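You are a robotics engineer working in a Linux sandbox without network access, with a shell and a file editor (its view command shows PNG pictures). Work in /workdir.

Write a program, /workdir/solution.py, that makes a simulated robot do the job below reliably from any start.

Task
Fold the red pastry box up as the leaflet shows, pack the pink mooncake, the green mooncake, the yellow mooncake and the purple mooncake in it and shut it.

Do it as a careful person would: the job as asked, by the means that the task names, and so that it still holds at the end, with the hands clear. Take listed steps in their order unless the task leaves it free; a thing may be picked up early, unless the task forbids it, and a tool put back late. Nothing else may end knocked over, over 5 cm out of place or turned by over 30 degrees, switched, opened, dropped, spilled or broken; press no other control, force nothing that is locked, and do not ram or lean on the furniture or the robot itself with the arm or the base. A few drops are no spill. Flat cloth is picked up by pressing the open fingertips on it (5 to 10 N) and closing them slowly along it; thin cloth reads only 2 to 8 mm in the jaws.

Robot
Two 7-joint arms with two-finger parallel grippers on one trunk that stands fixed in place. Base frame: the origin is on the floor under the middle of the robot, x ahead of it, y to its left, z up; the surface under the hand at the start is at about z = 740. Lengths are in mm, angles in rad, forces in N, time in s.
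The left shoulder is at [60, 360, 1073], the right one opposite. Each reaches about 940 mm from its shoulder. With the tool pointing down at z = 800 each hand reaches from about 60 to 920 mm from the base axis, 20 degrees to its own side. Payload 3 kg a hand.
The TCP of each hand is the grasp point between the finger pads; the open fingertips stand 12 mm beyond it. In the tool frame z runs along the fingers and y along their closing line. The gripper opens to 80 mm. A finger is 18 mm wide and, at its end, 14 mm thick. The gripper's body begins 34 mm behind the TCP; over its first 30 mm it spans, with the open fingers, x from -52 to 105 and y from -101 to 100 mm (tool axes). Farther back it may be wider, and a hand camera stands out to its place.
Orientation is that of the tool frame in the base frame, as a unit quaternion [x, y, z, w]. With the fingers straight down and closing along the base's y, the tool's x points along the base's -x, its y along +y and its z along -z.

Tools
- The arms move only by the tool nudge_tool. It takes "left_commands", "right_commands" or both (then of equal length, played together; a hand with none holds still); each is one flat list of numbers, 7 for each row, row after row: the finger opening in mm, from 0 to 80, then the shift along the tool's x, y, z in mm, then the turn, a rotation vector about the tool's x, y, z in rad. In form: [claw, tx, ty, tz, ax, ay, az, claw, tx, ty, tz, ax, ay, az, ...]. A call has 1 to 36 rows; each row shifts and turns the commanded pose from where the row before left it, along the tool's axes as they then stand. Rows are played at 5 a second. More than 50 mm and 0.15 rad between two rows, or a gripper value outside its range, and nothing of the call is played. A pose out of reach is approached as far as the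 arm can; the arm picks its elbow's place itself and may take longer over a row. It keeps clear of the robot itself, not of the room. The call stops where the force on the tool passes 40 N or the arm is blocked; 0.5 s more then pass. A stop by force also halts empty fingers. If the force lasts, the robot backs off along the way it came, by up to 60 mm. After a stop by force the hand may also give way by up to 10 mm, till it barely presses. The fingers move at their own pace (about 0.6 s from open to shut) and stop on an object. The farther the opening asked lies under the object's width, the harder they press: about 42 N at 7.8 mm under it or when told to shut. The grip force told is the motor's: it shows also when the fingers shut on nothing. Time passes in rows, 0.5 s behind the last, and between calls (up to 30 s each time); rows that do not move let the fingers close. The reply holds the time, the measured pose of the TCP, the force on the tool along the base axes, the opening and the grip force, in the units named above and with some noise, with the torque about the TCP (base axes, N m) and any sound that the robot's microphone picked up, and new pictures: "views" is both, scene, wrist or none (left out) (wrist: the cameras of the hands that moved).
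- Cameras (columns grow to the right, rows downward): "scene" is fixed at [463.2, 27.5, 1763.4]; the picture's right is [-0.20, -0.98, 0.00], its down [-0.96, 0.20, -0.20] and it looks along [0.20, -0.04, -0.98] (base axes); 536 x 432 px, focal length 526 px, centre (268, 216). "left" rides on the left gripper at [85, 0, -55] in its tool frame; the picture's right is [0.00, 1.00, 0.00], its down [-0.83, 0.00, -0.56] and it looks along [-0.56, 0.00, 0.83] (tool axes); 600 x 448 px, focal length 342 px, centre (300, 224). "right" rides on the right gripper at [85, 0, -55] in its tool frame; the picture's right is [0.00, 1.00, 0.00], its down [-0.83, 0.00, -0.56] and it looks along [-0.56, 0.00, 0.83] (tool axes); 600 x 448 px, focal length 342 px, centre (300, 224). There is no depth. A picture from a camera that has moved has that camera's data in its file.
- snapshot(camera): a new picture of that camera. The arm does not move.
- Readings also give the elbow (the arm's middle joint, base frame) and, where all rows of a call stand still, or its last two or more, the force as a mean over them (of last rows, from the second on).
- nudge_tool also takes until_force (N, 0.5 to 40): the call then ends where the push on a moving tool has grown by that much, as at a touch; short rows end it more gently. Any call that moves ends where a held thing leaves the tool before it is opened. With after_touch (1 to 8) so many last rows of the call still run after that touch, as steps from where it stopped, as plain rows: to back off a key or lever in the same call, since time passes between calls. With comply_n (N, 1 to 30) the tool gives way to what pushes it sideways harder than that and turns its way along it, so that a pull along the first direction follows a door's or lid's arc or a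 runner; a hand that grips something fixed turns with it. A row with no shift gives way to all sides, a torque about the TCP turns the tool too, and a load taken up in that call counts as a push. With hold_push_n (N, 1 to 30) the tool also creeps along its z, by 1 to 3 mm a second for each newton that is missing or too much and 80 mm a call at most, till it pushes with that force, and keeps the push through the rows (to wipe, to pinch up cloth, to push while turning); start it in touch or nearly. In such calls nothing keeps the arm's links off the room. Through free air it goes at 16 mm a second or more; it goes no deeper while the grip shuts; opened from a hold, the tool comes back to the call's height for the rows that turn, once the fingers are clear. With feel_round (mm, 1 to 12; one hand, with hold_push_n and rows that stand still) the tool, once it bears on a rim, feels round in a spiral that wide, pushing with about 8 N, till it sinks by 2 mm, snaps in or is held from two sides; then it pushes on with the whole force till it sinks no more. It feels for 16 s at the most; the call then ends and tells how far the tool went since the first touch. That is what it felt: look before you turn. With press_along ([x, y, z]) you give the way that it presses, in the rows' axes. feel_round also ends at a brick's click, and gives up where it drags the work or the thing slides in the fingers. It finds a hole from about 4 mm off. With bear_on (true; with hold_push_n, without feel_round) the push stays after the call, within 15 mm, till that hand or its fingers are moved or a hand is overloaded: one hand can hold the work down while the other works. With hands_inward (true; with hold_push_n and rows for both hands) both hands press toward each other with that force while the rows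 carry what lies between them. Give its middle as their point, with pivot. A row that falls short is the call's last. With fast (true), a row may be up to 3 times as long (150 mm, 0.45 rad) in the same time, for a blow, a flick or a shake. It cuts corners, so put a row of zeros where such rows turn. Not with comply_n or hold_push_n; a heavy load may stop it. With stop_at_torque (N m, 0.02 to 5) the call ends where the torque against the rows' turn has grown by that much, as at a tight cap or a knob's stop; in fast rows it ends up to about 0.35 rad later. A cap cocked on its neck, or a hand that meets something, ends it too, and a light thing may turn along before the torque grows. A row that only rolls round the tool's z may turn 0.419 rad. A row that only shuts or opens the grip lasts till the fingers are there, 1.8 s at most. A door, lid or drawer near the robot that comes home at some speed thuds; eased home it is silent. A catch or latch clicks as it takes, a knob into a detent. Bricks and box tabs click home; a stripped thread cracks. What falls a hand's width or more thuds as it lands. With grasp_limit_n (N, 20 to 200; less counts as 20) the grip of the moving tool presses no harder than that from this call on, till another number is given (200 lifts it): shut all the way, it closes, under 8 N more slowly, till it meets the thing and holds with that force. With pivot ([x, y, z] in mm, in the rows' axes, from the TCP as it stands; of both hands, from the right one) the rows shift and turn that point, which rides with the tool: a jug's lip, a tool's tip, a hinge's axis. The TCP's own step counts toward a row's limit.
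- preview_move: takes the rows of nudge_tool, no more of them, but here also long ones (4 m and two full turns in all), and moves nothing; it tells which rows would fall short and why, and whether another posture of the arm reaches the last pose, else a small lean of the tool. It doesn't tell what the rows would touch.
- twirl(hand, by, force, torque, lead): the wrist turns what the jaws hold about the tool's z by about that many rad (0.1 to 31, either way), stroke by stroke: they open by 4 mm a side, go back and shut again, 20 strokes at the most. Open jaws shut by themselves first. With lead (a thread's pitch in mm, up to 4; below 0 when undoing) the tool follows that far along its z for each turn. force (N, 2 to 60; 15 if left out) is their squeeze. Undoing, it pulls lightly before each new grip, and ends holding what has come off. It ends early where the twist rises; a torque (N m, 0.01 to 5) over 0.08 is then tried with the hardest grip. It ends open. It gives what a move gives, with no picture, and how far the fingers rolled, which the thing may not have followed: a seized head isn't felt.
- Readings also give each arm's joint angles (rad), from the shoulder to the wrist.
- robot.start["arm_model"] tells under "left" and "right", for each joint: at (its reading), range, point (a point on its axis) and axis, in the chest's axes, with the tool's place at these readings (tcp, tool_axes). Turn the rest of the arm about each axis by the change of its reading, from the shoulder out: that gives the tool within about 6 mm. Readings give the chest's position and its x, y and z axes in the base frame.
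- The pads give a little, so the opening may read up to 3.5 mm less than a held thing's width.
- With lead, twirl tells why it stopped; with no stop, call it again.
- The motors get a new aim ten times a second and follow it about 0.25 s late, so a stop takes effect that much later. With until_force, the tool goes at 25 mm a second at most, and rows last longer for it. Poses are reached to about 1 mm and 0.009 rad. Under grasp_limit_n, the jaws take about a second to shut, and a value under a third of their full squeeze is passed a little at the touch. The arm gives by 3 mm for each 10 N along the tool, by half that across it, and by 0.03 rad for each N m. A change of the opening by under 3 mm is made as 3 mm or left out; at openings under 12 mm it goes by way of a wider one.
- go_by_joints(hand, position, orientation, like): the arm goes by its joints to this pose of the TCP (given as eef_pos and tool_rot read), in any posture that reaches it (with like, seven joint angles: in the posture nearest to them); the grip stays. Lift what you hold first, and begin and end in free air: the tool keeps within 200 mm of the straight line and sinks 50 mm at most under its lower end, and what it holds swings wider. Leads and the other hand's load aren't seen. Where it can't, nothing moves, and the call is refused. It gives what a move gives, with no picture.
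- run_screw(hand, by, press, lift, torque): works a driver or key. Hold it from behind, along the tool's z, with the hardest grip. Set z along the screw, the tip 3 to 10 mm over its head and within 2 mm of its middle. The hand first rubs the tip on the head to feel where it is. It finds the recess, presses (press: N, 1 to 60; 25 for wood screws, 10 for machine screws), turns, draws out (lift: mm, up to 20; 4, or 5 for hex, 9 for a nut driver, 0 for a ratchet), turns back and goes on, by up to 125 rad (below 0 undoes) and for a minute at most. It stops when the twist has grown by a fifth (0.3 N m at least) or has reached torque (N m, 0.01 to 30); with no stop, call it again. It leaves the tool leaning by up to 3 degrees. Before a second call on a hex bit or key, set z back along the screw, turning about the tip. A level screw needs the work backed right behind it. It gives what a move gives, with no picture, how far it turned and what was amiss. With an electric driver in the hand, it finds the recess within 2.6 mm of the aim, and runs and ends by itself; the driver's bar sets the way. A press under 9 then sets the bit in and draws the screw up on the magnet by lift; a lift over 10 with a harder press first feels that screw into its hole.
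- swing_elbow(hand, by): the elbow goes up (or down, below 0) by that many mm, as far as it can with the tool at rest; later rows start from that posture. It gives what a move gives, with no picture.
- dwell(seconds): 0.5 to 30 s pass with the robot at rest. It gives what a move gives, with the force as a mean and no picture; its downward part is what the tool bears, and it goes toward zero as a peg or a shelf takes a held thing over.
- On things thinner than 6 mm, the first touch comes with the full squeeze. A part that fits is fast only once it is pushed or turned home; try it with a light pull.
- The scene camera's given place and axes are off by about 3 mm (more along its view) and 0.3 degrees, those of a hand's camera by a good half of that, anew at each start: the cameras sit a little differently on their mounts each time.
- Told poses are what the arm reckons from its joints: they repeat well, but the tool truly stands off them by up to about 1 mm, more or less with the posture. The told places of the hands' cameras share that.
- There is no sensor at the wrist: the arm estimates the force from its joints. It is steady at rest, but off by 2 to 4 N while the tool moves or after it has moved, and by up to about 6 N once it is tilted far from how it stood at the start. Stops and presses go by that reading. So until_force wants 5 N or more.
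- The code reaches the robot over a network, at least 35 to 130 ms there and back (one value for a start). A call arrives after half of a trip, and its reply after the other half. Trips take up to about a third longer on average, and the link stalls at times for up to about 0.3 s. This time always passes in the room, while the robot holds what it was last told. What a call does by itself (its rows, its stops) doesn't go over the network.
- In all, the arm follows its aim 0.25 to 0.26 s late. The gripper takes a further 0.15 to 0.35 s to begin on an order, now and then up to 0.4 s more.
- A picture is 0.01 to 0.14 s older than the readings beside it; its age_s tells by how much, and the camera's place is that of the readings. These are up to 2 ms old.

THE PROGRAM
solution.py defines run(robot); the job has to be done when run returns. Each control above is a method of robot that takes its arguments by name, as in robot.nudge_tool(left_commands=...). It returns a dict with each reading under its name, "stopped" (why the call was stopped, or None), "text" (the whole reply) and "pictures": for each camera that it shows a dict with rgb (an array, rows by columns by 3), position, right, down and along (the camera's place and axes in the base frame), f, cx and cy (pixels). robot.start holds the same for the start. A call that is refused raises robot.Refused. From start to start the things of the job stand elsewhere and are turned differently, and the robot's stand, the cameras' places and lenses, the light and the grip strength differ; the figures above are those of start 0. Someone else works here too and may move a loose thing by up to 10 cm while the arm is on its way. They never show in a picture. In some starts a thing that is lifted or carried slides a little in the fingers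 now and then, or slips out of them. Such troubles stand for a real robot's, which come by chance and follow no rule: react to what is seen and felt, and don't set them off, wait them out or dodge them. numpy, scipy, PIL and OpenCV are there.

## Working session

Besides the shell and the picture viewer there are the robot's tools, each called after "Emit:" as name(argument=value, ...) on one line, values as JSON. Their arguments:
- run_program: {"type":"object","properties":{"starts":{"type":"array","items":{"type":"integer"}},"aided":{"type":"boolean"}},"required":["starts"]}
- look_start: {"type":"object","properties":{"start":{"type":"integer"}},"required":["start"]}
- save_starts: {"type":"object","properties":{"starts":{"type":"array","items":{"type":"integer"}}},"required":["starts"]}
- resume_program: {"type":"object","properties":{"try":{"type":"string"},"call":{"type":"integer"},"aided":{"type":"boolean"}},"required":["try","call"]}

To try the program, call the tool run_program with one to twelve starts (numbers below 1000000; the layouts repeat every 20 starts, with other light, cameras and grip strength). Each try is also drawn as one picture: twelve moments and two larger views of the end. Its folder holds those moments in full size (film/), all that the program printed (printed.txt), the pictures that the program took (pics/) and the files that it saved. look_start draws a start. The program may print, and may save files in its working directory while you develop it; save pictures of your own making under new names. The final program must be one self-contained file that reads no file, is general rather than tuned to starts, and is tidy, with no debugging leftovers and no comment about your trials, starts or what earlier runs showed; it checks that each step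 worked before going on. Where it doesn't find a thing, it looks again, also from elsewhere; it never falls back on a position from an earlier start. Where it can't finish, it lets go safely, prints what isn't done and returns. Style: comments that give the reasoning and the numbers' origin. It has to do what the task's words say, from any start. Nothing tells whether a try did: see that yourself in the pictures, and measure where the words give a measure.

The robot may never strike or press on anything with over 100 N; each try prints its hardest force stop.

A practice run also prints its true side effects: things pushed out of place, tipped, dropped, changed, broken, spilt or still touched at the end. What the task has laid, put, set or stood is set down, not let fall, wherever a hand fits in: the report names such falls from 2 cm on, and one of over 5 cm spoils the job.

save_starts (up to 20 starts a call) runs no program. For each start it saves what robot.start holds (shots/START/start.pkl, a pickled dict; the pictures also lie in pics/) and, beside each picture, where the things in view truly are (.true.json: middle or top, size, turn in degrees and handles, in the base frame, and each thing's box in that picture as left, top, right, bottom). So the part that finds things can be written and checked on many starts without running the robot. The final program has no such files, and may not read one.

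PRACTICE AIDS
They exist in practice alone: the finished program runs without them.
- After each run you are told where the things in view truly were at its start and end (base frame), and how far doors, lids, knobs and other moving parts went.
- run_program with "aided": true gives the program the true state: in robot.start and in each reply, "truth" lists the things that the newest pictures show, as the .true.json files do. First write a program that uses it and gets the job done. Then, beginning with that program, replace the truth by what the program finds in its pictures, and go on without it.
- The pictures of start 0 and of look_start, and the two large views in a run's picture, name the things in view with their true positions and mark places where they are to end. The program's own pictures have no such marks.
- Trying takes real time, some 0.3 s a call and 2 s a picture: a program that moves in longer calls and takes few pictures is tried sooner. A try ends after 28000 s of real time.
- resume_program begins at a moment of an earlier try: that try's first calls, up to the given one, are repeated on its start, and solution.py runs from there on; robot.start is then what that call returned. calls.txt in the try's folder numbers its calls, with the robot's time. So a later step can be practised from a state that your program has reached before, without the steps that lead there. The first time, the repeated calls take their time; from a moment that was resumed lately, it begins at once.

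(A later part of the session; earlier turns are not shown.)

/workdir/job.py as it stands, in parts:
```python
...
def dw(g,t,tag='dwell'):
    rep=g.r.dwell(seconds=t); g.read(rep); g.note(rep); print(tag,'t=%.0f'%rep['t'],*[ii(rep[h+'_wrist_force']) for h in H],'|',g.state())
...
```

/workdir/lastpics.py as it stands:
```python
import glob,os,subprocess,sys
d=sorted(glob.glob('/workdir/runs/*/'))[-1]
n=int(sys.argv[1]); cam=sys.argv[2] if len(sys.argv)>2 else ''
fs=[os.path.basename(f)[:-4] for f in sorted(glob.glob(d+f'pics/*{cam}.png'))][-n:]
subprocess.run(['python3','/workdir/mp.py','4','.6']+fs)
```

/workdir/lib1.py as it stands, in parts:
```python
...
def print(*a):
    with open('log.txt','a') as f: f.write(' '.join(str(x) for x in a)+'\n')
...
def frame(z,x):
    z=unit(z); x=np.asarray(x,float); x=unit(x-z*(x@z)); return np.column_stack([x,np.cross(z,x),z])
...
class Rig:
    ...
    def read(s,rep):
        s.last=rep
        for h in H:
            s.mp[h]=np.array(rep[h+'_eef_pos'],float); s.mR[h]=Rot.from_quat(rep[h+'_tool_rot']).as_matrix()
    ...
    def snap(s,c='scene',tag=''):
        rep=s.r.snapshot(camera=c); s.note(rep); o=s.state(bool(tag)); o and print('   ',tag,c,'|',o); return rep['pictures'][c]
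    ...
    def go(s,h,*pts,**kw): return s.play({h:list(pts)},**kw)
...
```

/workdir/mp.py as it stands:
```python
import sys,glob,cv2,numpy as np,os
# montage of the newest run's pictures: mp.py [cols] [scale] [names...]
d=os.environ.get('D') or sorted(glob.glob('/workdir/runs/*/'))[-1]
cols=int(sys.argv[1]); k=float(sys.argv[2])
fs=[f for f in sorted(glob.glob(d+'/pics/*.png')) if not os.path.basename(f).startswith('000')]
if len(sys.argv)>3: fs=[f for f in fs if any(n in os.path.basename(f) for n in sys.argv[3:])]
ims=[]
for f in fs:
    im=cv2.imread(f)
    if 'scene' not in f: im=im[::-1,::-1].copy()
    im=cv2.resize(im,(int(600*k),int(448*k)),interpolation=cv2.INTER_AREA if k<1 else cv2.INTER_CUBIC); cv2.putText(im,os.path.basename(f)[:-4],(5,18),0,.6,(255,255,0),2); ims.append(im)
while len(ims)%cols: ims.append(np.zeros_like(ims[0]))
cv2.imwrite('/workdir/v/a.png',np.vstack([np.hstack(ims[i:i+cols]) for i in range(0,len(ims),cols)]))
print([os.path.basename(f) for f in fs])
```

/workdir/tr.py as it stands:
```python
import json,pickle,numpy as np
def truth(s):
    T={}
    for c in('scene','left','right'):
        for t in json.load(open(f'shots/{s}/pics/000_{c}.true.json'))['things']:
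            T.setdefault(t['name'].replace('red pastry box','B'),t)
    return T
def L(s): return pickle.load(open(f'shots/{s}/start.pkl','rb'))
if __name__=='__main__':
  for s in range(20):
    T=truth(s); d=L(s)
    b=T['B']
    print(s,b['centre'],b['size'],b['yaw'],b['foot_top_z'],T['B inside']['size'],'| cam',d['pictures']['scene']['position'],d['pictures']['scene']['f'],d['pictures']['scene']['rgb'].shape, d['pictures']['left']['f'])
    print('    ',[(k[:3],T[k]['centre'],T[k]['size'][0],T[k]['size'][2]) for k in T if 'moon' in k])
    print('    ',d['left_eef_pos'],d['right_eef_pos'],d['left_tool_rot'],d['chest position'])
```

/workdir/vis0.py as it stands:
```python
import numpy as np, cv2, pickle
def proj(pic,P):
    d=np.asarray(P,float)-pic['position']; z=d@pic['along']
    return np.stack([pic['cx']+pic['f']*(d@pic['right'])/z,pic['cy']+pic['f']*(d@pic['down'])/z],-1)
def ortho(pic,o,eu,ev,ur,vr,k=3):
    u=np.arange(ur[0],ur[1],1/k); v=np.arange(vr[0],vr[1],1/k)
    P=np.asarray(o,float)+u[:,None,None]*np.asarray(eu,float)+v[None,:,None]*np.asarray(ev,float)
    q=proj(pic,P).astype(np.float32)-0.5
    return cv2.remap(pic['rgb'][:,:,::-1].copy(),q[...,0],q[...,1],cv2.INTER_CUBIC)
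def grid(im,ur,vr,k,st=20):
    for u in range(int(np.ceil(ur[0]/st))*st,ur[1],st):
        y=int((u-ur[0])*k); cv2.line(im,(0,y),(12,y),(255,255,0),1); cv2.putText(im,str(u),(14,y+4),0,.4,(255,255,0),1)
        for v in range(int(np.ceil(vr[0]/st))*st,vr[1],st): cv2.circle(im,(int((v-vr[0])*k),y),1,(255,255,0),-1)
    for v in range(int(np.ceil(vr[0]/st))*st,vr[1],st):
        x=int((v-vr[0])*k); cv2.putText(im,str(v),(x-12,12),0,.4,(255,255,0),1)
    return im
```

View /workdir/v/a.png

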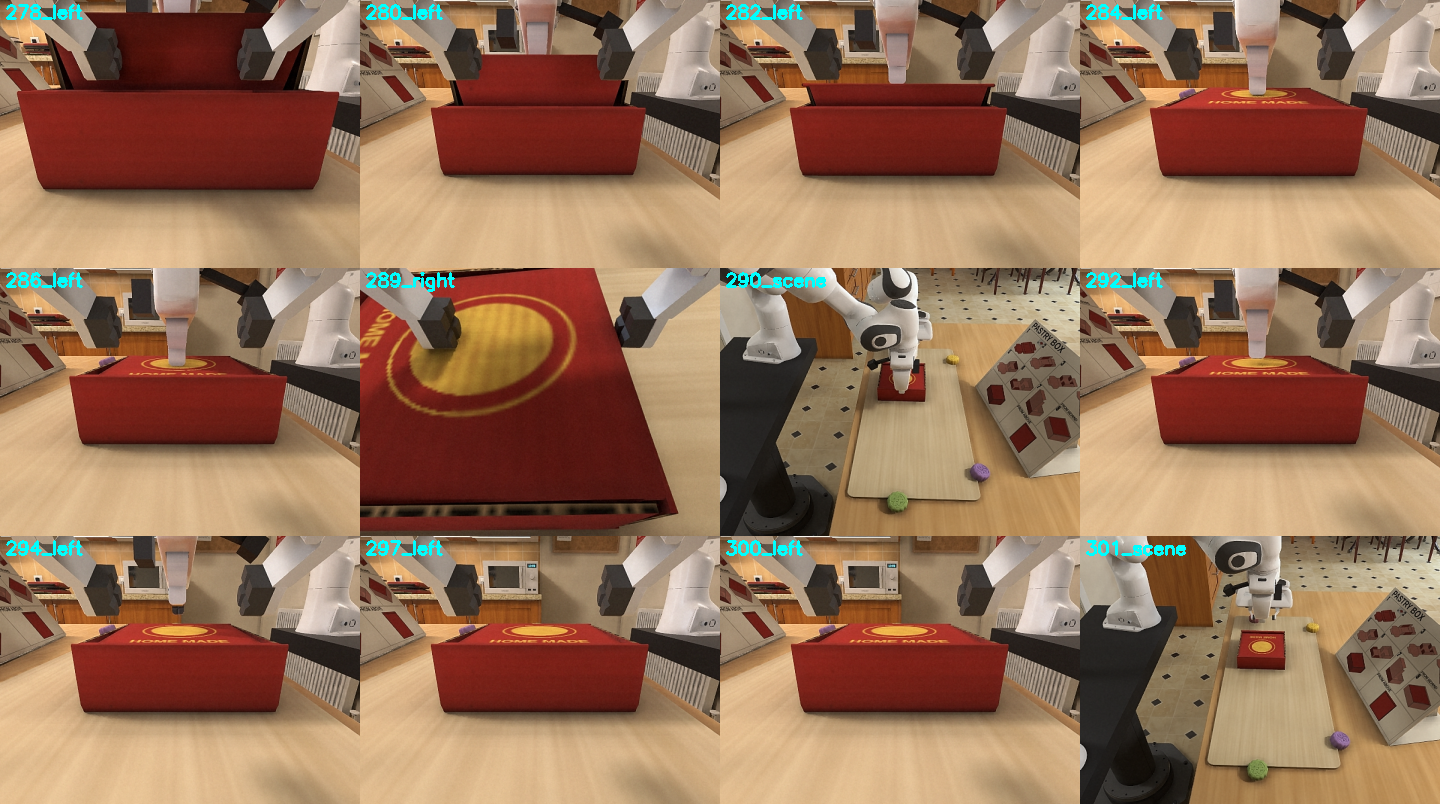

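```bash
cd /workdir && python3 - <<'E'
from tr import *
from vis0 import *
ims=[]
for s in range(20):
    d=L(s); im=ortho(d['pictures']['scene'],(0,0,749),(-1,0,0),(0,-1,0),(-950,-280),(-620,560),k=.4)
    cv2.putText(im,str(s),(5,20),0,.7,(255,255,0),2); ims.append(im)
cv2.imwrite('v/b.png',np.vstack([np.hstack(ims[i:i+4]) for i in range(0,20,4)]))
d=L(3); print(d.keys()); print(d['arm_model']['left'])
E
```

```text
dict_keys(['stopped', 'text', 't', 'left_eef_pos', 'left_tool_rot', 'left_wrist_force', 'left_moment', 'left_width', 'left_grasp_force', 'left_joint angles', 'left_elbow', 'right_eef_pos', 'right_tool_rot', 'right_wrist_force', 'right_moment', 'right_width', 'right_grasp_force', 'right_joint angles', 'right_elbow', 'chest position', 'chest axes', 'pictures', 'arm_model'])
{'at': [0.05149, -0.40369, 0.05882, 2.4494, 0.02566, 1.09554, 0.09338], 'range': [[-2.86234, 2.86234], [-1.72788, 1.72788], [-2.86234, 2.86234], [0.10472, 3.03687], [-2.86234, 2.86234], [-0.57596, 3.12414], [-3.64774, 2.07694]], 'point': [[60.0, 360.0, 0.0], [60.0, 360.0, 0.0], [-64.0, 366.4, 290.6], [11.4, 357.7, 322.9], [388.7, 320.0, 220.6], [388.7, 320.0, 220.6], [476.3, 311.8, 113.6]], 'axis': [[0.0, 0.0, -1.0], [0.0515, 0.9987, 0.0], [0.3924, -0.0202, -0.9196], [0.1054, 0.9942, 0.0231], [-0.8853, 0.0832, 0.4575], [0.0937, 0.9956, 0.0002], [-0.0001, -0.0002, 1.0]], 'slides': [False, False, False, False, False, False, False], 'tcp': [476.3, 311.8, 13.6], 'tool_axes': [[-1.0, 0.0005, -0.0001], [0.0005, 1.0, 0.0002], [0.0001, 0.0002, -1.0]]}
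```

View /workdir/v/b.png

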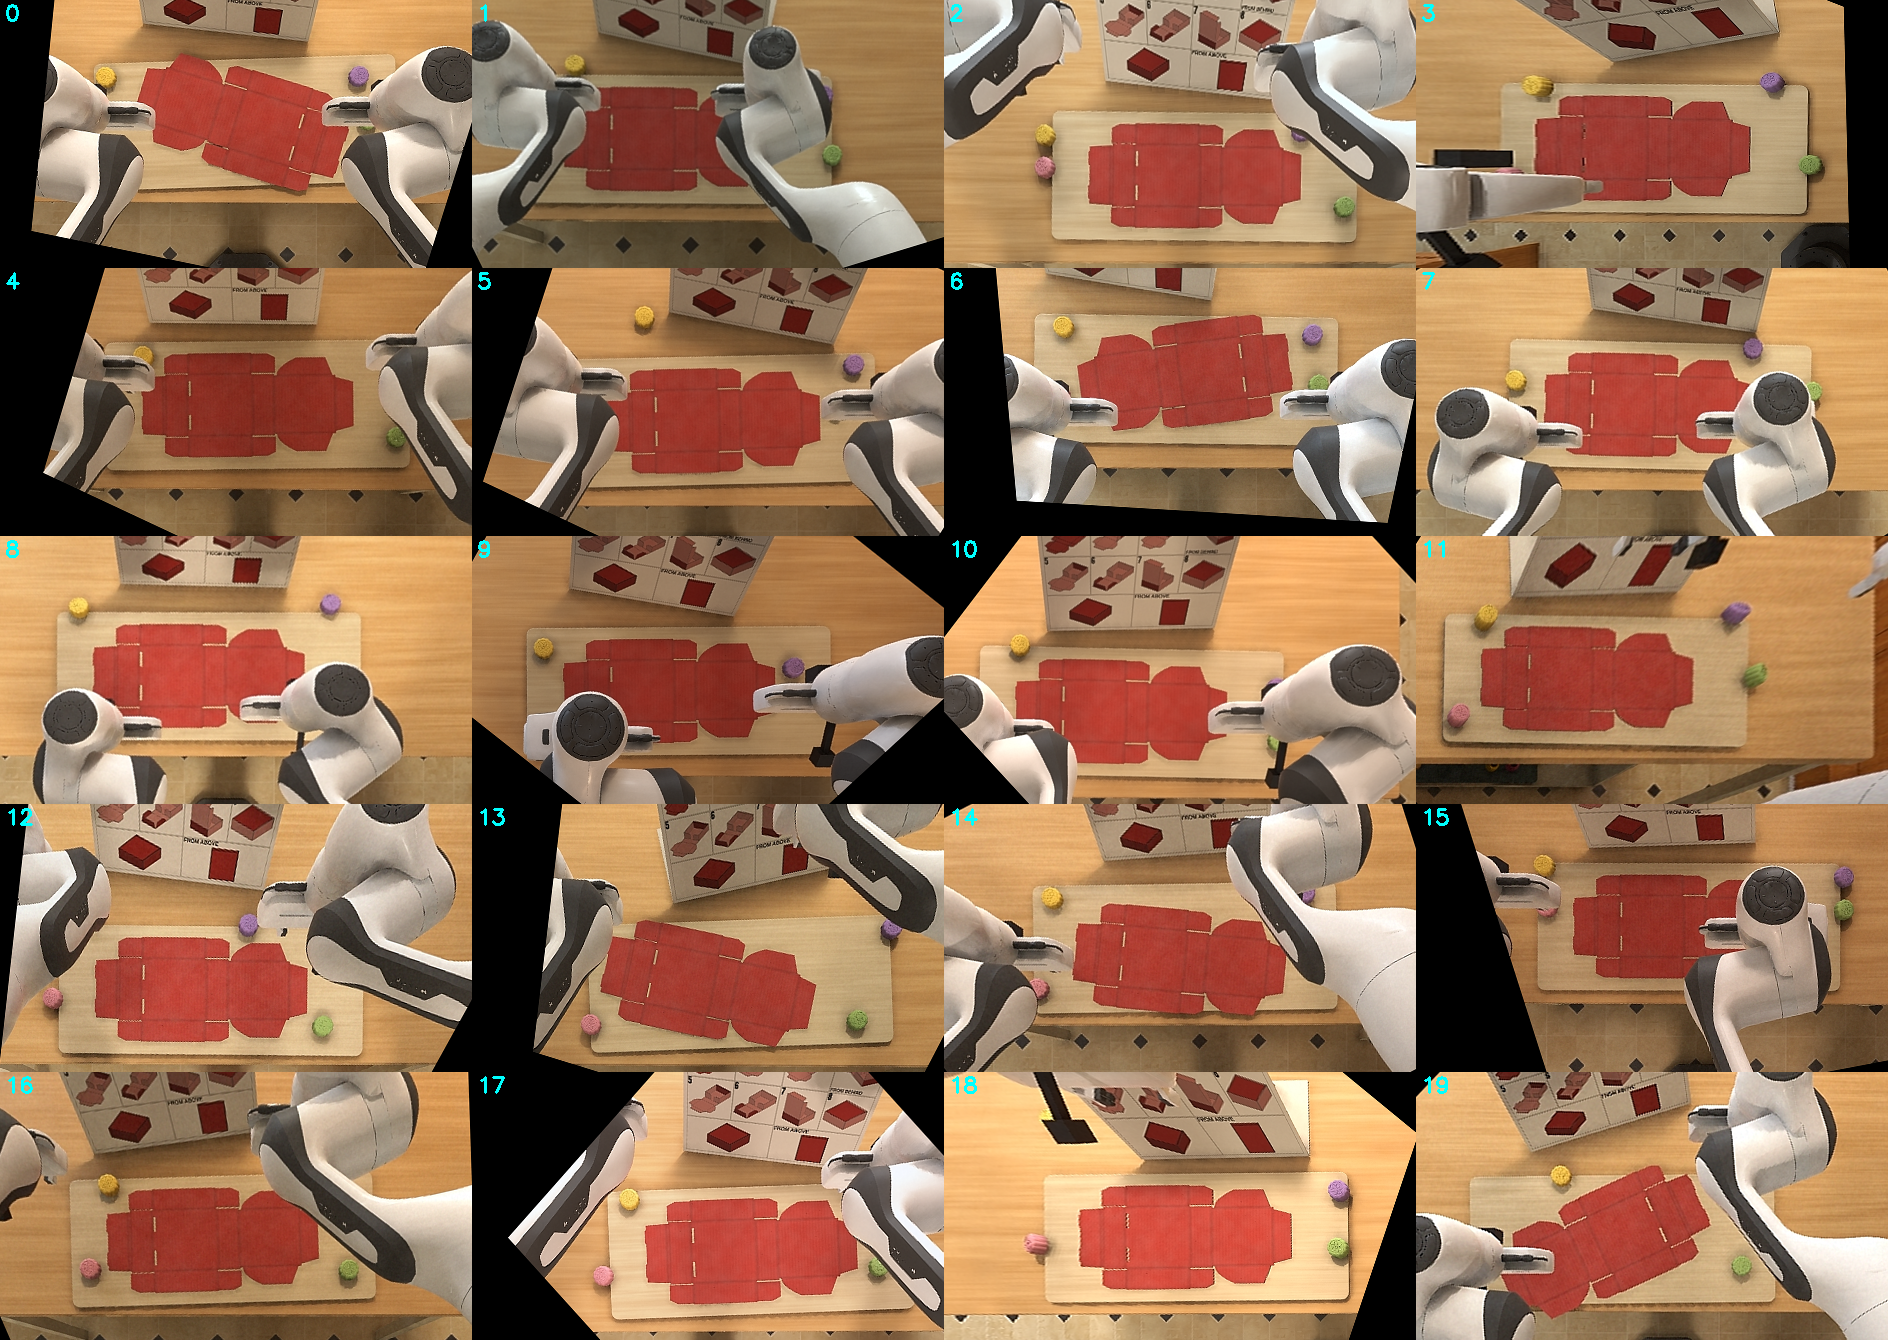

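```bash
cd /workdir && cat > solution.py <<'E'
import sys
sys.path.insert(0,'/workdir')
from job import *
def run(robot):
    g=Rig(robot); g.goon=1; g.snap(); h='left'
    c=np.array(g.T['pink mooncake']['centre']); R=frame(-Z,(-1,0,0))
    P=lambda z,w:(np.array([c[0],c[1],749+12+z]),R,w)
    g.go(h,P(120,70),tag='over'); g.snap(h); g.go(h,P(50,70)); g.snap(h); c=np.array(g.T['pink mooncake']['centre'])
    g.go(h,P(11,62),step=15,tag='down'); g.snap(h)
    for w in (49,48,47,46.5,46,45.5,45,44.5,44,43,42,40):
        rep=g.go(h,P(11,w),tag=f'w{w}'); dw(g,.5); print('   ',g.last[h+'_width'],g.last[h+'_grasp_force'])
        g.go(h,P(19,w),step=4,tag='up'); g.snap(h); t=g.T['pink mooncake']; print('      ',t['centre'],t['size'],t['tilt'],{k:v for k,v in t.items() if k not in('centre','size','tilt','box','name','yaw','foot_top_z')})
        g.go(h,P(11,w),step=4); g.go(h,P(11,56))
        if g.T['pink mooncake']['centre'][2]>765 and w<45: break
    g.go(h,P(100,70)); g.snap(h)
E
```

```text
(no output)
```

Emit:
run_program(starts=[3], aided=true)

```text
start 3: the program ran to its end; ended at 71 s after 81 calls; force stops 0; side effects: none; picture: runs/051_start3/film.png
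truly, at the start (base frame, mm): red pastry box middle [587.0, 116.0, 750.0], turned 180.0 degrees; pink mooncake middle [513.0, 362.0, 760.0], turned 149.0 degrees; red pastry box inside top [587.0, 114.0, 752.0], turned 180.0 degrees; green mooncake middle [546.0, -371.0, 757.0], turned -61.0 degrees; yellow mooncake middle [737.0, 293.0, 760.0], turned -5.0 degrees; purple mooncake middle [748.0, -278.0, 759.0], turned -95.0 degrees; red pastry box lid flap middle [585.0, -194.0, 750.0], turned to 0.0 degrees (shut 90.0, open 0.0); red pastry box right lid wing middle [493.0, -98.0, 750.0], turned to 0.0 degrees (shut 90.0, open 0.0); red pastry box lid middle [585.0, -95.0, 750.0], turned to 0.0 degrees (shut 90.0, open 0.0); red pastry box left lid wing middle [678.0, -99.0, 750.0], turned to 0.0 degrees (shut 90.0, open 0.0); red pastry box right back ear middle [483.0, 9.0, 750.0], turned to 0.0 degrees (shut 90.0, open 0.0); red pastry box back wall middle [586.0, 8.0, 750.0], turned to -0.0 degrees (shut 90.0, open 0.0); red pastry box right front ear middle [484.0, 224.0, 750.0], turned to -0.0 degrees (shut 90.0, open 0.0); maple pastry board middle [586.0, 22.0, 744.0], turned -90.0 degrees; red pastry box inner wall middle [588.0, 283.0, 750.0], turned to 0.0 degrees (shut 90.0, open 0.0); red pastry box wall top middle [588.0, 254.0, 750.0], turned to 0.0 degrees (shut 90.0, open 0.0)
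truly, at the end (base frame, mm): red pastry box middle [587.0, 116.0, 750.0], turned 180.0 degrees; pink mooncake middle [542.0, 347.0, 760.0], turned 146.0 degrees; red pastry box inside top [587.0, 114.0, 752.0], turned 180.0 degrees; green mooncake middle [546.0, -372.0, 757.0], turned -61.0 degrees; yellow mooncake middle [737.0, 293.0, 760.0], turned -5.0 degrees; purple mooncake middle [749.0, -278.0, 759.0], turned -96.0 degrees; red pastry box inner wall middle [588.0, 283.0, 750.0], turned to 0.0 degrees (shut 90.0, open 0.0); red pastry box wall top middle [588.0, 254.0, 750.0], turned to 0.0 degrees (shut 90.0, open 0.0); red pastry box front wall middle [587.0, 224.0, 750.0], turned to 0.0 degrees (shut 90.0, open 0.0); red pastry box right front ear middle [484.0, 224.0, 750.0], turned to 0.0 degrees (shut 90.0, open 0.0); red pastry box left front ear middle [690.0, 223.0, 750.0], turned to 0.0 degrees (shut 90.0, open 0.0); red pastry box right side middle [484.0, 117.0, 750.0], turned to 0.0 degrees (shut 90.0, open 0.0); red pastry box lid flap middle [585.0, -194.0, 750.0], turned to 0.0 degrees (shut 90.0, open 0.0); red pastry box right lid wing middle [493.0, -98.0, 750.0], turned to 0.0 degrees (shut 90.0, open 0.0); red pastry box left side middle [690.0, 115.0, 750.0], turned to 0.0 degrees (shut 90.0, open 0.0); red pastry box lid middle [585.0, -95.0, 750.0], turned to -0.0 degrees (shut 90.0, open 0.0)
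truly, parts that move: red pastry box lid flap turns from 90 (shut) to 0 (open) degrees: 0 at the start, 0 to 0 on the way, 0 at the end; red pastry box right lid wing turns from 90 (shut) to 0 (open) degrees: 0 at the start, 0 to 0 on the way, 0 at the end; red pastry box lid turns from 90 (shut) to 0 (open) degrees: 0 at the start, 0 to 0 on the way, -0 at the end; red pastry box left lid wing turns from 90 (shut) to 0 (open) degrees: 0 at the start, 0 to 0 on the way, 0 at the end; red pastry box right back ear turns from 90 (shut) to 0 (open) degrees: 0 at the start, 0 to 0 on the way, 0 at the end; red pastry box back wall turns from 90 (shut) to 0 (open) degrees: -0 at the start, -0 to -0 on the way, -0 at the end; red pastry box right front ear turns from 90 (shut) to 0 (open) degrees: -0 at the start, -0 to -0 on the way, 0 at the end; red pastry box inner wall turns from 90 (shut) to 0 (open) degrees: 0 at the start, 0 to 0 on the way, 0 at the end
```

```bash
cd /workdir; ./lg 1 | tail -60; python3 lastpics.py 12
```

```text
w49 t=5 l e0,0,0 F0,0,0 w48.9,0.1 | 
dwell t=6 0,0,0 1,0,0 | 
    48.9 0.1
up t=7 l e0,1,0 F0,1,-2 w48.9,0.1 | 
       [540.0, 347.0, 760.0] [47.0, 47.0, 22.0] 0 {}
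w48 t=10 l e0,0,0 F0,1,0 w48.1,0.0 | 
dwell t=11 0,1,-1 2,0,1 | 
    48.1 0.0
up t=12 l e0,1,0 F0,0,-2 w48.1,0.0 | 
       [540.0, 347.0, 760.0] [47.0, 47.0, 22.0] 0 {}
w47 t=16 l e0,1,1 F1,0,0 w47.0,0.1 | 
dwell t=17 1,0,0 2,0,1 | 
    47.0 0.0
up t=18 l e0,0,0 F0,1,-1 w47.0,0.0 | 
       [540.0, 348.0, 760.0] [47.0, 47.0, 22.0] 0 {}
w46.5 t=21 l e0,1,0 F1,1,-1 w46.4,1.2 | 
dwell t=22 1,1,-1 2,0,1 | 
    46.4 0.2
up t=23 l e0,1,0 F0,1,-2 w46.4,0.9 | 
       [540.0, 348.0, 768.0] [47.0, 47.0, 22.0] 0 {}
w46 t=31 l e0,0,0 F0,0,0 w46.4,0.1 | 
dwell t=32 0,0,0 2,0,1 | 
    46.4 0.1
up t=33 l e0,0,0 F1,0,-2 w46.4,0.0 | 
       [540.0, 348.0, 760.0] [47.0, 47.0, 22.0] 0 {}
w45.5 t=36 l e0,1,0 F1,0,0 w45.9,1.3 | 
dwell t=37 1,1,0 2,0,1 | 
    45.9 0.8
up t=38 l e0,0,0 F2,0,-3 w45.9,1.4 | 
       [540.0, 348.0, 768.0] [47.0, 47.0, 22.0] 0 {}
w45 t=41 l e0,0,0 F1,0,-1 w45.6,1.3 | 
dwell t=42 1,0,-1 2,0,1 | 
    45.6 1.2
up t=43 l e0,0,0 F0,2,-2 w45.6,1.9 | 
       [541.0, 348.0, 768.0] [47.0, 47.0, 22.0] 0 {}
w44.5 t=46 l e1,1,0 F0,1,0 w44.8,6.7 | 
dwell t=48 1,2,0 1,0,1 | 
    42.4 16.6
up t=48 l e0,1,-7 F1,1,-1 w42.4,16.0 STOP stopped in row 1 (left hand): the held thing left the tool; the commanded pose is now the measured one | 
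       [543.0, 348.0, 761.0] [47.0, 47.0, 22.0] 0 {}
w44 t=51 l e0,0,1 F1,2,-1 w44.6,6.9 | 
dwell t=52 1,2,-1 2,0,1 | 
    42.4 16.8
up t=52 l e0,0,-7 F1,2,-1 w42.4,16.8 STOP stopped in row 1 (left hand): the held thing left the tool; the commanded pose is now the measured one | 
       [542.0, 347.0, 760.0] [47.0, 47.0, 22.0] 0 {}
w43 t=55 l e0,0,0 F2,2,-1 w44.3,5.8 | 
dwell t=56 2,2,-1 2,0,1 | 
    44.3 5.2
up t=57 l e-1,0,0 F1,0,-2 w44.3,5.5 | 
       [541.0, 347.0, 769.0] [47.0, 47.0, 22.0] 0 {}
w42 t=61 l e0,-1,0 F0,0,-1 w44.0,6.1 | 
dwell t=62 0,0,-1 1,0,1 | 
    43.7 5.8
up t=63 l e0,-1,-1 F0,0,-3 w43.7,6.4 | 
       [542.0, 347.0, 767.0] [47.0, 47.0, 22.0] 0 {}
w40 t=66 l e0,0,0 F1,2,1 w43.5,9.7 | 
dwell t=67 1,2,1 2,0,1 | 
    43.2 9.5
up t=68 l e0,0,-1 F1,0,-2 w43.2,8.6 | 
       [542.0, 347.0, 767.0] [47.0, 47.0, 22.0] 0 {}
['019_left.png', '026_left.png', '033_left.png', '040_left.png', '047_left.png', '054_left.png', '061_left.png', '068_left.png', '075_left.png', '082_left.png', '089_left.png', '093_left.png']
```

```bash
cd /workdir && cat > solution.py <<'E'
import sys
sys.path.insert(0,'/workdir')
from job import *
def run(robot):
    g=Rig(robot); g.goon=1; g.snap(); h='left'; R=frame(-Z,(-1,0,0))
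    g.go(h,(np.array([480,360,1050.]),R,70)); g.snap(h)
    name=min([k for k in g.T if 'moon' in k and 'goal' not in k and g.T[k]['tilt']<3],key=lambda k:-g.T[k]['centre'][1])
    c=np.array(g.T[name]['centre'])
    P=lambda z,w:(np.array([c[0],c[1],749+12+z]),R,w)
    g.go(h,P(120,70)); g.snap(h); c=np.array(g.T[name]['centre']); g.go(h,P(50,70)); g.snap(h); c=np.array(g.T[name]['centre'])
    g.go(h,P(11,62),step=15)
    rd=lambda:'%.1f/%.1f'%(g.last[h+'_width'],g.last[h+'_grasp_force'])
    for w in (46,45.5,45,45,44.5,44.5,44,44,43.5,43,43):
        t=g.last['t']; g.go(h,P(11,w)); o=[f'{name[:4]} w{w}','dt%.1f'%(g.last['t']-t),rd()]
        for i in range(2): g.go(h,P(11,w)); o.append(rd())
        g.read(robot.dwell(seconds=.5)); o.append('dw '+rd())
        g.go(h,P(19,w),step=4); o.append('up '+rd())
        g.go(h,P(11,w),step=4); g.go(h,P(11,56)); print(*o)
    g.go(h,P(60,70)); g.snap(h)
E
```

```text
(no output)
```

Emit:
run_program(starts=[3,16,9], aided=true)

```text
start 3: the program ran to its end; ended at 81 s after 87 calls; force stops 0; side effects: none; picture: runs/052_start3/film.png
truly, at the start (base frame, mm): red pastry box middle [587.0, 116.0, 750.0], turned 180.0 degrees; pink mooncake middle [513.0, 362.0, 760.0], turned 149.0 degrees; red pastry box inside top [587.0, 114.0, 752.0], turned 180.0 degrees; green mooncake middle [546.0, -371.0, 757.0], turned -61.0 degrees; yellow mooncake middle [737.0, 293.0, 760.0], turned -5.0 degrees; purple mooncake middle [748.0, -278.0, 759.0], turned -95.0 degrees; red pastry box lid flap middle [585.0, -194.0, 750.0], turned to 0.0 degrees (shut 90.0, open 0.0); red pastry box right lid wing middle [493.0, -98.0, 750.0], turned to 0.0 degrees (shut 90.0, open 0.0); red pastry box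 lid middle [585.0, -95.0, 750.0], turned to 0.0 degrees (shut 90.0, open 0.0); red pastry box left lid wing middle [678.0, -99.0, 750.0], turned to 0.0 degrees (shut 90.0, open 0.0); red pastry box right back ear middle [483.0, 9.0, 750.0], turned to 0.0 degrees (shut 90.0, open 0.0); red pastry box back wall middle [586.0, 8.0, 750.0], turned to -0.0 degrees (shut 90.0, open 0.0); red pastry box right front ear middle [484.0, 224.0, 750.0], turned to -0.0 degrees (shut 90.0, open 0.0); maple pastry board middle [586.0, 22.0, 744.0], turned -90.0 degrees; red pastry box inner wall middle [588.0, 283.0, 750.0], turned to 0.0 degrees (shut 90.0, open 0.0); red pastry box wall top middle [588.0, 254.0, 750.0], turned to 0.0 degrees (shut 90.0, open 0.0)
truly, at the end (base frame, mm): red pastry box middle [587.0, 116.0, 750.0], turned 180.0 degrees; pink mooncake middle [513.0, 362.0, 760.0], turned 149.0 degrees; red pastry box inside top [587.0, 114.0, 752.0], turned 180.0 degrees; green mooncake middle [546.0, -372.0, 757.0], turned -61.0 degrees; yellow mooncake middle [737.0, 293.0, 760.0], turned -5.0 degrees; purple mooncake middle [749.0, -278.0, 759.0], turned -96.0 degrees; red pastry box inner wall middle [588.0, 283.0, 750.0], turned to 0.0 degrees (shut 90.0, open 0.0); red pastry box wall top middle [588.0, 254.0, 750.0], turned to 0.0 degrees (shut 90.0, open 0.0); red pastry box right front ear middle [484.0, 224.0, 750.0], turned to 0.0 degrees (shut 90.0, open 0.0); red pastry box front wall middle [587.0, 224.0, 750.0], turned to 0.0 degrees (shut 90.0, open 0.0); red pastry box left front ear middle [690.0, 223.0, 750.0], turned to 0.0 degrees (shut 90.0, open 0.0); red pastry box right side middle [484.0, 117.0, 750.0], turned to 0.0 degrees (shut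 90.0, open 0.0); red pastry box lid flap middle [585.0, -194.0, 750.0], turned to 0.0 degrees (shut 90.0, open 0.0); red pastry box right lid wing middle [493.0, -98.0, 750.0], turned to 0.0 degrees (shut 90.0, open 0.0); red pastry box lid middle [585.0, -95.0, 750.0], turned to -0.0 degrees (shut 90.0, open 0.0); red pastry box left side middle [690.0, 115.0, 750.0], turned to 0.0 degrees (shut 90.0, open 0.0)
truly, parts that move: red pastry box lid flap turns from 90 (shut) to 0 (open) degrees: 0 at the start, 0 to 0 on the way, 0 at the end; red pastry box right lid wing turns from 90 (shut) to 0 (open) degrees: 0 at the start, 0 to 0 on the way, 0 at the end; red pastry box lid turns from 90 (shut) to 0 (open) degrees: 0 at the start, 0 to 0 on the way, -0 at the end; red pastry box left lid wing turns from 90 (shut) to 0 (open) degrees: 0 at the start, 0 to 0 on the way, 0 at the end; red pastry box right back ear turns from 90 (shut) to 0 (open) degrees: 0 at the start, 0 to 0 on the way, 0 at the end; red pastry box back wall turns from 90 (shut) to 0 (open) degrees: -0 at the start, -0 to -0 on the way, -0 at the end; red pastry box right front ear turns from 90 (shut) to 0 (open) degrees: -0 at the start, -0 to -0 on the way, 0 at the end; red pastry box inner wall turns from 90 (shut) to 0 (open) degrees: 0 at the start, 0 to 0 on the way, 0 at the end

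start 16: the program ran to its end; ended at 80 s after 87 calls; force stops 0; side effects: mooncake pink broken; picture: runs/052_start16/film.png
truly, at the start (base frame, mm): red pastry box middle [535.0, 159.0, 750.0], turned -178.0 degrees; pink mooncake middle [460.0, 391.0, 760.0], turned -120.0 degrees; red pastry box inside top [535.0, 157.0, 752.0], turned -178.0 degrees; green mooncake middle [457.0, -247.0, 760.0], turned 75.0 degrees; yellow mooncake middle [667.0, 346.0, 760.0], turned -170.0 degrees; purple mooncake middle [622.0, -283.0, 760.0], turned 28.0 degrees; red pastry box inner wall middle [530.0, 326.0, 750.0], turned to 0.0 degrees (shut 90.0, open 0.0); red pastry box wall top middle [531.0, 297.0, 750.0], turned to -0.0 degrees (shut 90.0, open 0.0); red pastry box front wall middle [532.0, 267.0, 750.0], turned to -0.0 degrees (shut 90.0, open 0.0); red pastry box left front ear middle [634.0, 269.0, 750.0], turned to -0.0 degrees (shut 90.0, open 0.0); red pastry box lid flap middle [544.0, -151.0, 750.0], turned to 0.0 degrees (shut 90.0, open 0.0); red pastry box right front ear middle [429.0, 263.0, 750.0], turned to -0.0 degrees (shut 90.0, open 0.0); red pastry box lid middle [541.0, -52.0, 750.0], turned to 0.0 degrees (shut 90.0, open 0.0); red pastry box left lid wing middle [634.0, -53.0, 750.0], turned to 0.0 degrees (shut 90.0, open 0.0); red pastry box right lid wing middle [449.0, -59.0, 750.0], turned to 0.0 degrees (shut 90.0, open 0.0); red pastry box back wall middle [538.0, 51.0, 750.0], turned to -0.0 degrees (shut 90.0, open 0.0)
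truly, at the end (base frame, mm): red pastry box middle [535.0, 159.0, 750.0], turned -178.0 degrees; pink mooncake middle [458.0, 391.0, 760.0], turned -122.0 degrees; red pastry box inside top [535.0, 157.0, 752.0], turned -178.0 degrees; green mooncake middle [457.0, -247.0, 760.0], turned 75.0 degrees; yellow mooncake middle [667.0, 346.0, 760.0], turned -170.0 degrees; purple mooncake middle [622.0, -283.0, 760.0], turned 28.0 degrees; red pastry box inner wall middle [530.0, 326.0, 750.0], turned to 0.0 degrees (shut 90.0, open 0.0); red pastry box wall top middle [531.0, 297.0, 750.0], turned to 0.0 degrees (shut 90.0, open 0.0); red pastry box right front ear middle [429.0, 263.0, 750.0], turned to 0.0 degrees (shut 90.0, open 0.0); red pastry box front wall middle [532.0, 267.0, 750.0], turned to 0.0 degrees (shut 90.0, open 0.0); red pastry box left front ear middle [634.0, 269.0, 750.0], turned to 0.0 degrees (shut 90.0, open 0.0); red pastry box right side middle [432.0, 156.0, 750.0], turned to 0.0 degrees (shut 90.0, open 0.0); red pastry box left side middle [638.0, 162.0, 750.0], turned to 0.0 degrees (shut 90.0, open 0.0); red pastry box lid flap middle [544.0, -151.0, 750.0], turned to 0.0 degrees (shut 90.0, open 0.0); red pastry box lid middle [541.0, -52.0, 750.0], turned to -0.0 degrees (shut 90.0, open 0.0); maple pastry board middle [538.0, 65.0, 744.0], turned -88.0 degrees
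truly, parts that move: red pastry box inner wall turns from 90 (shut) to 0 (open) degrees: 0 at the start, 0 to 0 on the way, 0 at the end; red pastry box wall top turns from 90 (shut) to 0 (open) degrees: -0 at the start, -0 to -0 on the way, 0 at the end; red pastry box front wall turns from 90 (shut) to 0 (open) degrees: -0 at the start, -0 to -0 on the way, 0 at the end; red pastry box left front ear turns from 90 (shut) to 0 (open) degrees: -0 at the start, -0 to -0 on the way, 0 at the end; red pastry box lid flap turns from 90 (shut) to 0 (open) degrees: 0 at the start, 0 to 0 on the way, 0 at the end; red pastry box right front ear turns from 90 (shut) to 0 (open) degrees: -0 at the start, -0 to -0 on the way, 0 at the end; red pastry box lid turns from 90 (shut) to 0 (open) degrees: 0 at the start, 0 to 0 on the way, -0 at the end; red pastry box left lid wing turns from 90 (shut) to 0 (open) degrees: 0 at the start, 0 to 0 on the way, 0 at the end

start 9: the program ran to its end; ended at 82 s after 87 calls; force stops 0; side effects: mooncake pink broken; picture: runs/052_start9/film.png
truly, at the start (base frame, mm): red pastry box middle [562.0, 203.0, 750.0], turned -179.0 degrees; pink mooncake middle [457.0, 459.0, 760.0], turned 132.0 degrees; red pastry box inside top [562.0, 201.0, 752.0], turned -179.0 degrees; green mooncake middle [543.0, -248.0, 760.0], turned -122.0 degrees; yellow mooncake middle [664.0, 446.0, 760.0], turned -27.0 degrees; purple mooncake middle [618.0, -170.0, 760.0], turned -161.0 degrees; red pastry box right lid wing middle [471.0, -12.0, 750.0], turned to 0.0 degrees (shut 90.0, open 0.0); red pastry box lid middle [564.0, -8.0, 750.0], turned to 0.0 degrees (shut 90.0, open 0.0); red pastry box lid flap middle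 [565.0, -106.0, 750.0], turned to 0.0 degrees (shut 90.0, open 0.0); red pastry box right back ear middle [460.0, 95.0, 750.0], turned to 0.0 degrees (shut 90.0, open 0.0); red pastry box right front ear middle [458.0, 310.0, 750.0], turned to -0.0 degrees (shut 90.0, open 0.0); red pastry box back wall middle [563.0, 95.0, 750.0], turned to -0.0 degrees (shut 90.0, open 0.0); red pastry box left lid wing middle [656.0, -11.0, 750.0], turned to 0.0 degrees (shut 90.0, open 0.0); maple pastry board middle [563.0, 109.0, 744.0], turned -89.0 degrees; red pastry box wall top middle [560.0, 341.0, 750.0], turned to -0.0 degrees (shut 90.0, open 0.0); red pastry box right side middle [459.0, 202.0, 750.0], turned to -0.0 degrees (shut 90.0, open 0.0)
truly, at the end (base frame, mm): red pastry box middle [562.0, 203.0, 750.0], turned -179.0 degrees; pink mooncake middle [456.0, 459.0, 760.0], turned 131.0 degrees; red pastry box inside top [562.0, 201.0, 752.0], turned -179.0 degrees; green mooncake middle [543.0, -248.0, 760.0], turned -122.0 degrees; yellow mooncake middle [664.0, 446.0, 760.0], turned -27.0 degrees; purple mooncake middle [618.0, -170.0, 760.0], turned -161.0 degrees; red pastry box inner wall middle [560.0, 371.0, 750.0], turned to 0.0 degrees (shut 90.0, open 0.0); red pastry box right front ear middle [458.0, 310.0, 750.0], turned to 0.0 degrees (shut 90.0, open 0.0); red pastry box wall top middle [560.0, 341.0, 750.0], turned to 0.0 degrees (shut 90.0, open 0.0); red pastry box front wall middle [561.0, 311.0, 750.0], turned to 0.0 degrees (shut 90.0, open 0.0); red pastry box left front ear middle [664.0, 312.0, 750.0], turned to 0.0 degrees (shut 90.0, open 0.0); red pastry box right side middle [459.0, 202.0, 750.0], turned to 0.0 degrees (shut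 90.0, open 0.0); red pastry box right lid wing middle [471.0, -12.0, 750.0], turned to 0.0 degrees (shut 90.0, open 0.0); red pastry box lid middle [564.0, -8.0, 750.0], turned to -0.0 degrees (shut 90.0, open 0.0); red pastry box lid flap middle [565.0, -106.0, 750.0], turned to 0.0 degrees (shut 90.0, open 0.0); red pastry box right back ear middle [460.0, 95.0, 750.0], turned to 0.0 degrees (shut 90.0, open 0.0)
truly, parts that move: red pastry box right lid wing turns from 90 (shut) to 0 (open) degrees: 0 at the start, 0 to 0 on the way, 0 at the end; red pastry box lid turns from 90 (shut) to 0 (open) degrees: 0 at the start, 0 to 0 on the way, -0 at the end; red pastry box lid flap turns from 90 (shut) to 0 (open) degrees: 0 at the start, 0 to 0 on the way, 0 at the end; red pastry box right back ear turns from 90 (shut) to 0 (open) degrees: 0 at the start, 0 to 0 on the way, 0 at the end; red pastry box right front ear turns from 90 (shut) to 0 (open) degrees: -0 at the start, -0 to -0 on the way, 0 at the end; red pastry box back wall turns from 90 (shut) to 0 (open) degrees: -0 at the start, -0 to -0 on the way, -0 at the end; red pastry box left lid wing turns from 90 (shut) to 0 (open) degrees: 0 at the start, 0 to 0 on the way, 0 at the end; red pastry box wall top turns from 90 (shut) to 0 (open) degrees: -0 at the start, -0 to -0 on the way, 0 at the end
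```

```bash
cd /workdir; ./lg 3 | tail -60
```

```text
/workdir/runs/052_start16/
     scene | box=535,159,750,-178,t0
pink w46 dt1.1 46.4/1.9 46.4/2.0 46.4/1.5 dw 46.4/1.5 up 46.4/1.8
pink w45.5 dt1.1 45.8/1.7 45.8/1.5 45.8/1.9 dw 45.8/1.9 up 45.8/1.8
pink w45 dt1.1 45.3/2.1 45.3/2.3 45.3/2.2 dw 45.3/2.3 up 45.3/2.8
 t=26 l e1,0,0 F0,0,1 w44.3,5.5 STOP stopped in row 1 (left hand): the held thing left the tool; the commanded pose is now the measured one | 
pink w45 dt1.2 44.3/5.5 44.3/5.3 44.3/5.7 dw 44.3/4.8 up 44.3/5.0
pink w44.5 dt1.2 45.0/2.8 45.0/3.1 45.0/2.4 dw 45.0/3.5 up 45.0/2.7
pink w44.5 dt1.0 44.8/3.8 44.8/3.2 44.8/3.4 dw 44.8/3.8 up 44.8/3.2
pink w44 dt1.2 44.7/4.1 44.7/3.8 44.7/3.7 dw 44.7/3.6 up 44.7/4.0
pink w44 dt1.0 44.5/4.1 44.5/4.2 44.5/4.3 dw 44.5/4.0 up 44.5/4.5
 t=59 l e0,0,0 F1,0,1 w44.1,4.5 STOP stopped in row 1 (left hand): the held thing left the tool; the commanded pose is now the measured one | 
pink w43.5 dt1.6 44.1/4.5 44.3/5.0 44.3/5.1 dw 44.3/4.8 up 44.3/4.9
 t=66 l e0,0,0 F0,0,1 w39.7,27.5 STOP stopped in row 1 (left hand): the held thing left the tool; the commanded pose is now the measured one | 
pink w43 dt1.6 39.7/27.5 42.5/0.1 42.5/0.1 dw 42.5/0.1 up 42.5/0.0
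pink w43 dt1.0 42.5/0.1 42.5/0.0 42.5/0.0 dw 42.5/0.0 up 42.5/0.1
/workdir/runs/052_start3/
     scene | box=587,116,750,180,t0
pink w46 dt0.9 46.4/1.4 46.4/1.3 46.4/1.0 dw 46.4/0.9 up 46.4/1.0
pink w45.5 dt0.9 45.9/1.1 45.9/1.2 45.9/1.6 dw 45.9/1.4 up 45.9/1.2
pink w45 dt1.2 45.9/1.7 45.6/1.5 45.6/1.1 dw 45.6/1.5 up 45.6/0.8
pink w45 dt1.1 45.6/1.8 45.6/2.0 45.6/1.2 dw 45.6/1.3 up 45.6/1.9
pink w44.5 dt1.0 45.6/2.6 45.6/1.7 45.6/2.1 dw 45.6/2.1 up 45.6/1.6
pink w44.5 dt1.0 45.6/1.8 45.6/2.1 45.6/2.2 dw 45.6/2.3 up 45.6/1.1
pink w44 dt1.3 44.8/3.9 44.8/3.6 44.8/4.5 dw 44.8/3.4 up 44.8/3.5
pink w44 dt1.1 45.1/2.4 45.1/2.7 45.1/2.8 dw 45.1/3.0 up 45.1/3.0
pink w43.5 dt1.2 44.8/3.5 44.8/3.2 44.8/3.8 dw 44.8/3.9 up 44.8/3.7
pink w43 dt1.1 44.6/5.2 44.3/5.2 44.3/4.7 dw 44.3/5.3 up 44.3/4.8
pink w43 dt1.4 44.3/5.4 44.3/5.0 44.3/5.5 dw 44.3/6.1 up 44.3/5.4
/workdir/runs/052_start9/
     scene | box=562,203,750,-179,t0
pink w46 dt1.0 44.8/5.2 44.8/5.1 44.8/5.3 dw 44.8/5.1 up 44.8/5.8
 t=14 l e0,0,0 F0,0,2 w44.8,5.6 STOP stopped in row 1 (left hand): the held thing left the tool; the commanded pose is now the measured one | 
pink w45.5 dt1.3 44.8/5.6 44.8/5.5 44.8/5.6 dw 44.8/5.2 up 44.8/5.2
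pink w45 dt1.1 45.6/3.2 45.6/3.3 45.6/3.4 dw 45.6/3.1 up 45.6/3.5
pink w45 dt1.0 45.4/3.1 45.4/3.6 45.4/3.2 dw 45.4/3.6 up 45.4/3.8
pink w44.5 dt1.1 45.2/3.7 45.2/3.8 45.2/4.1 dw 45.2/4.2 up 45.2/4.2
pink w44.5 dt1.0 45.2/4.4 45.2/3.9 45.2/4.3 dw 45.2/4.4 up 45.2/4.0
pink w44 dt1.3 44.6/6.7 44.6/6.7 44.6/6.1 dw 44.6/5.7 up 44.6/6.6
pink w44 dt1.2 44.8/4.8 44.8/5.2 44.8/5.9 dw 44.8/5.9 up 44.8/5.6
 t=61 l e0,0,0 F0,0,3 w44.0,5.0 STOP stopped in row 1 (left hand): the held thing left the tool; the commanded pose is now the measured one | 
pink w43.5 dt1.6 44.0/5.0 44.6/6.2 44.6/6.7 dw 44.6/6.2 up 44.6/6.7
pink w43 dt1.1 44.2/7.6 44.2/7.4 44.2/7.7 dw 44.2/7.8 up 44.2/7.6
 t=75 l e0,0,1 F-1,1,2 w39.0,24.9 STOP stopped in row 1 (left hand): the held thing left the tool; the commanded pose is now the measured one | 
pink w43 dt1.8 39.0/24.9 43.2/0.0 43.4/0.8 dw 43.4/0.7 up 43.4/0.7
```

```bash
cd /workdir && cat > solution.py <<'E'
import sys
sys.path.insert(0,'/workdir')
from job import *
def run(robot):
    g=Rig(robot); g.goon=1; g.snap(); h='left'; R=frame(-Z,(-1,0,0))
    g.go(h,(np.array([480,360,1050.]),R,70)); g.snap(h)
    name=min([k for k in g.T if 'moon' in k and 'goal' not in k and g.T[k]['tilt']<3],key=lambda k:-g.T[k]['centre'][1])
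    c=np.array(g.T[name]['centre'])
    P=lambda z,w:(np.array([c[0],c[1],749+12+z]),R,w)
    g.go(h,P(120,70)); g.snap(h); c=np.array(g.T[name]['centre']); g.go(h,P(50,70)); g.snap(h); c=np.array(g.T[name]['centre'])
    def jaws(*ws,**kw):
        r=robot.nudge_tool(left_commands=[x for w in ws for x in (w,0,0,0,0,0,0)],**kw); return r
    for z in (50,11):
        g.go(h,P(z,62),step=15)
        for w0,ws in ((56,[46]),(49.5,[46]),(62,[46]),(56,[46,46,46,46]),(52,[46])):
            o=[]
            for i in range(14):
                jaws(w0); r=jaws(*ws); o.append('%.1f'%r['left_width']+('/%.0f'%r['left_grasp_force'] if z<20 else '')+('S' if r['stopped'] else ''))
            print(z,w0,ws,*o)
    jaws(60); g.go(h,P(60,70)); g.snap(h)
E
```

```text
(no output)
```

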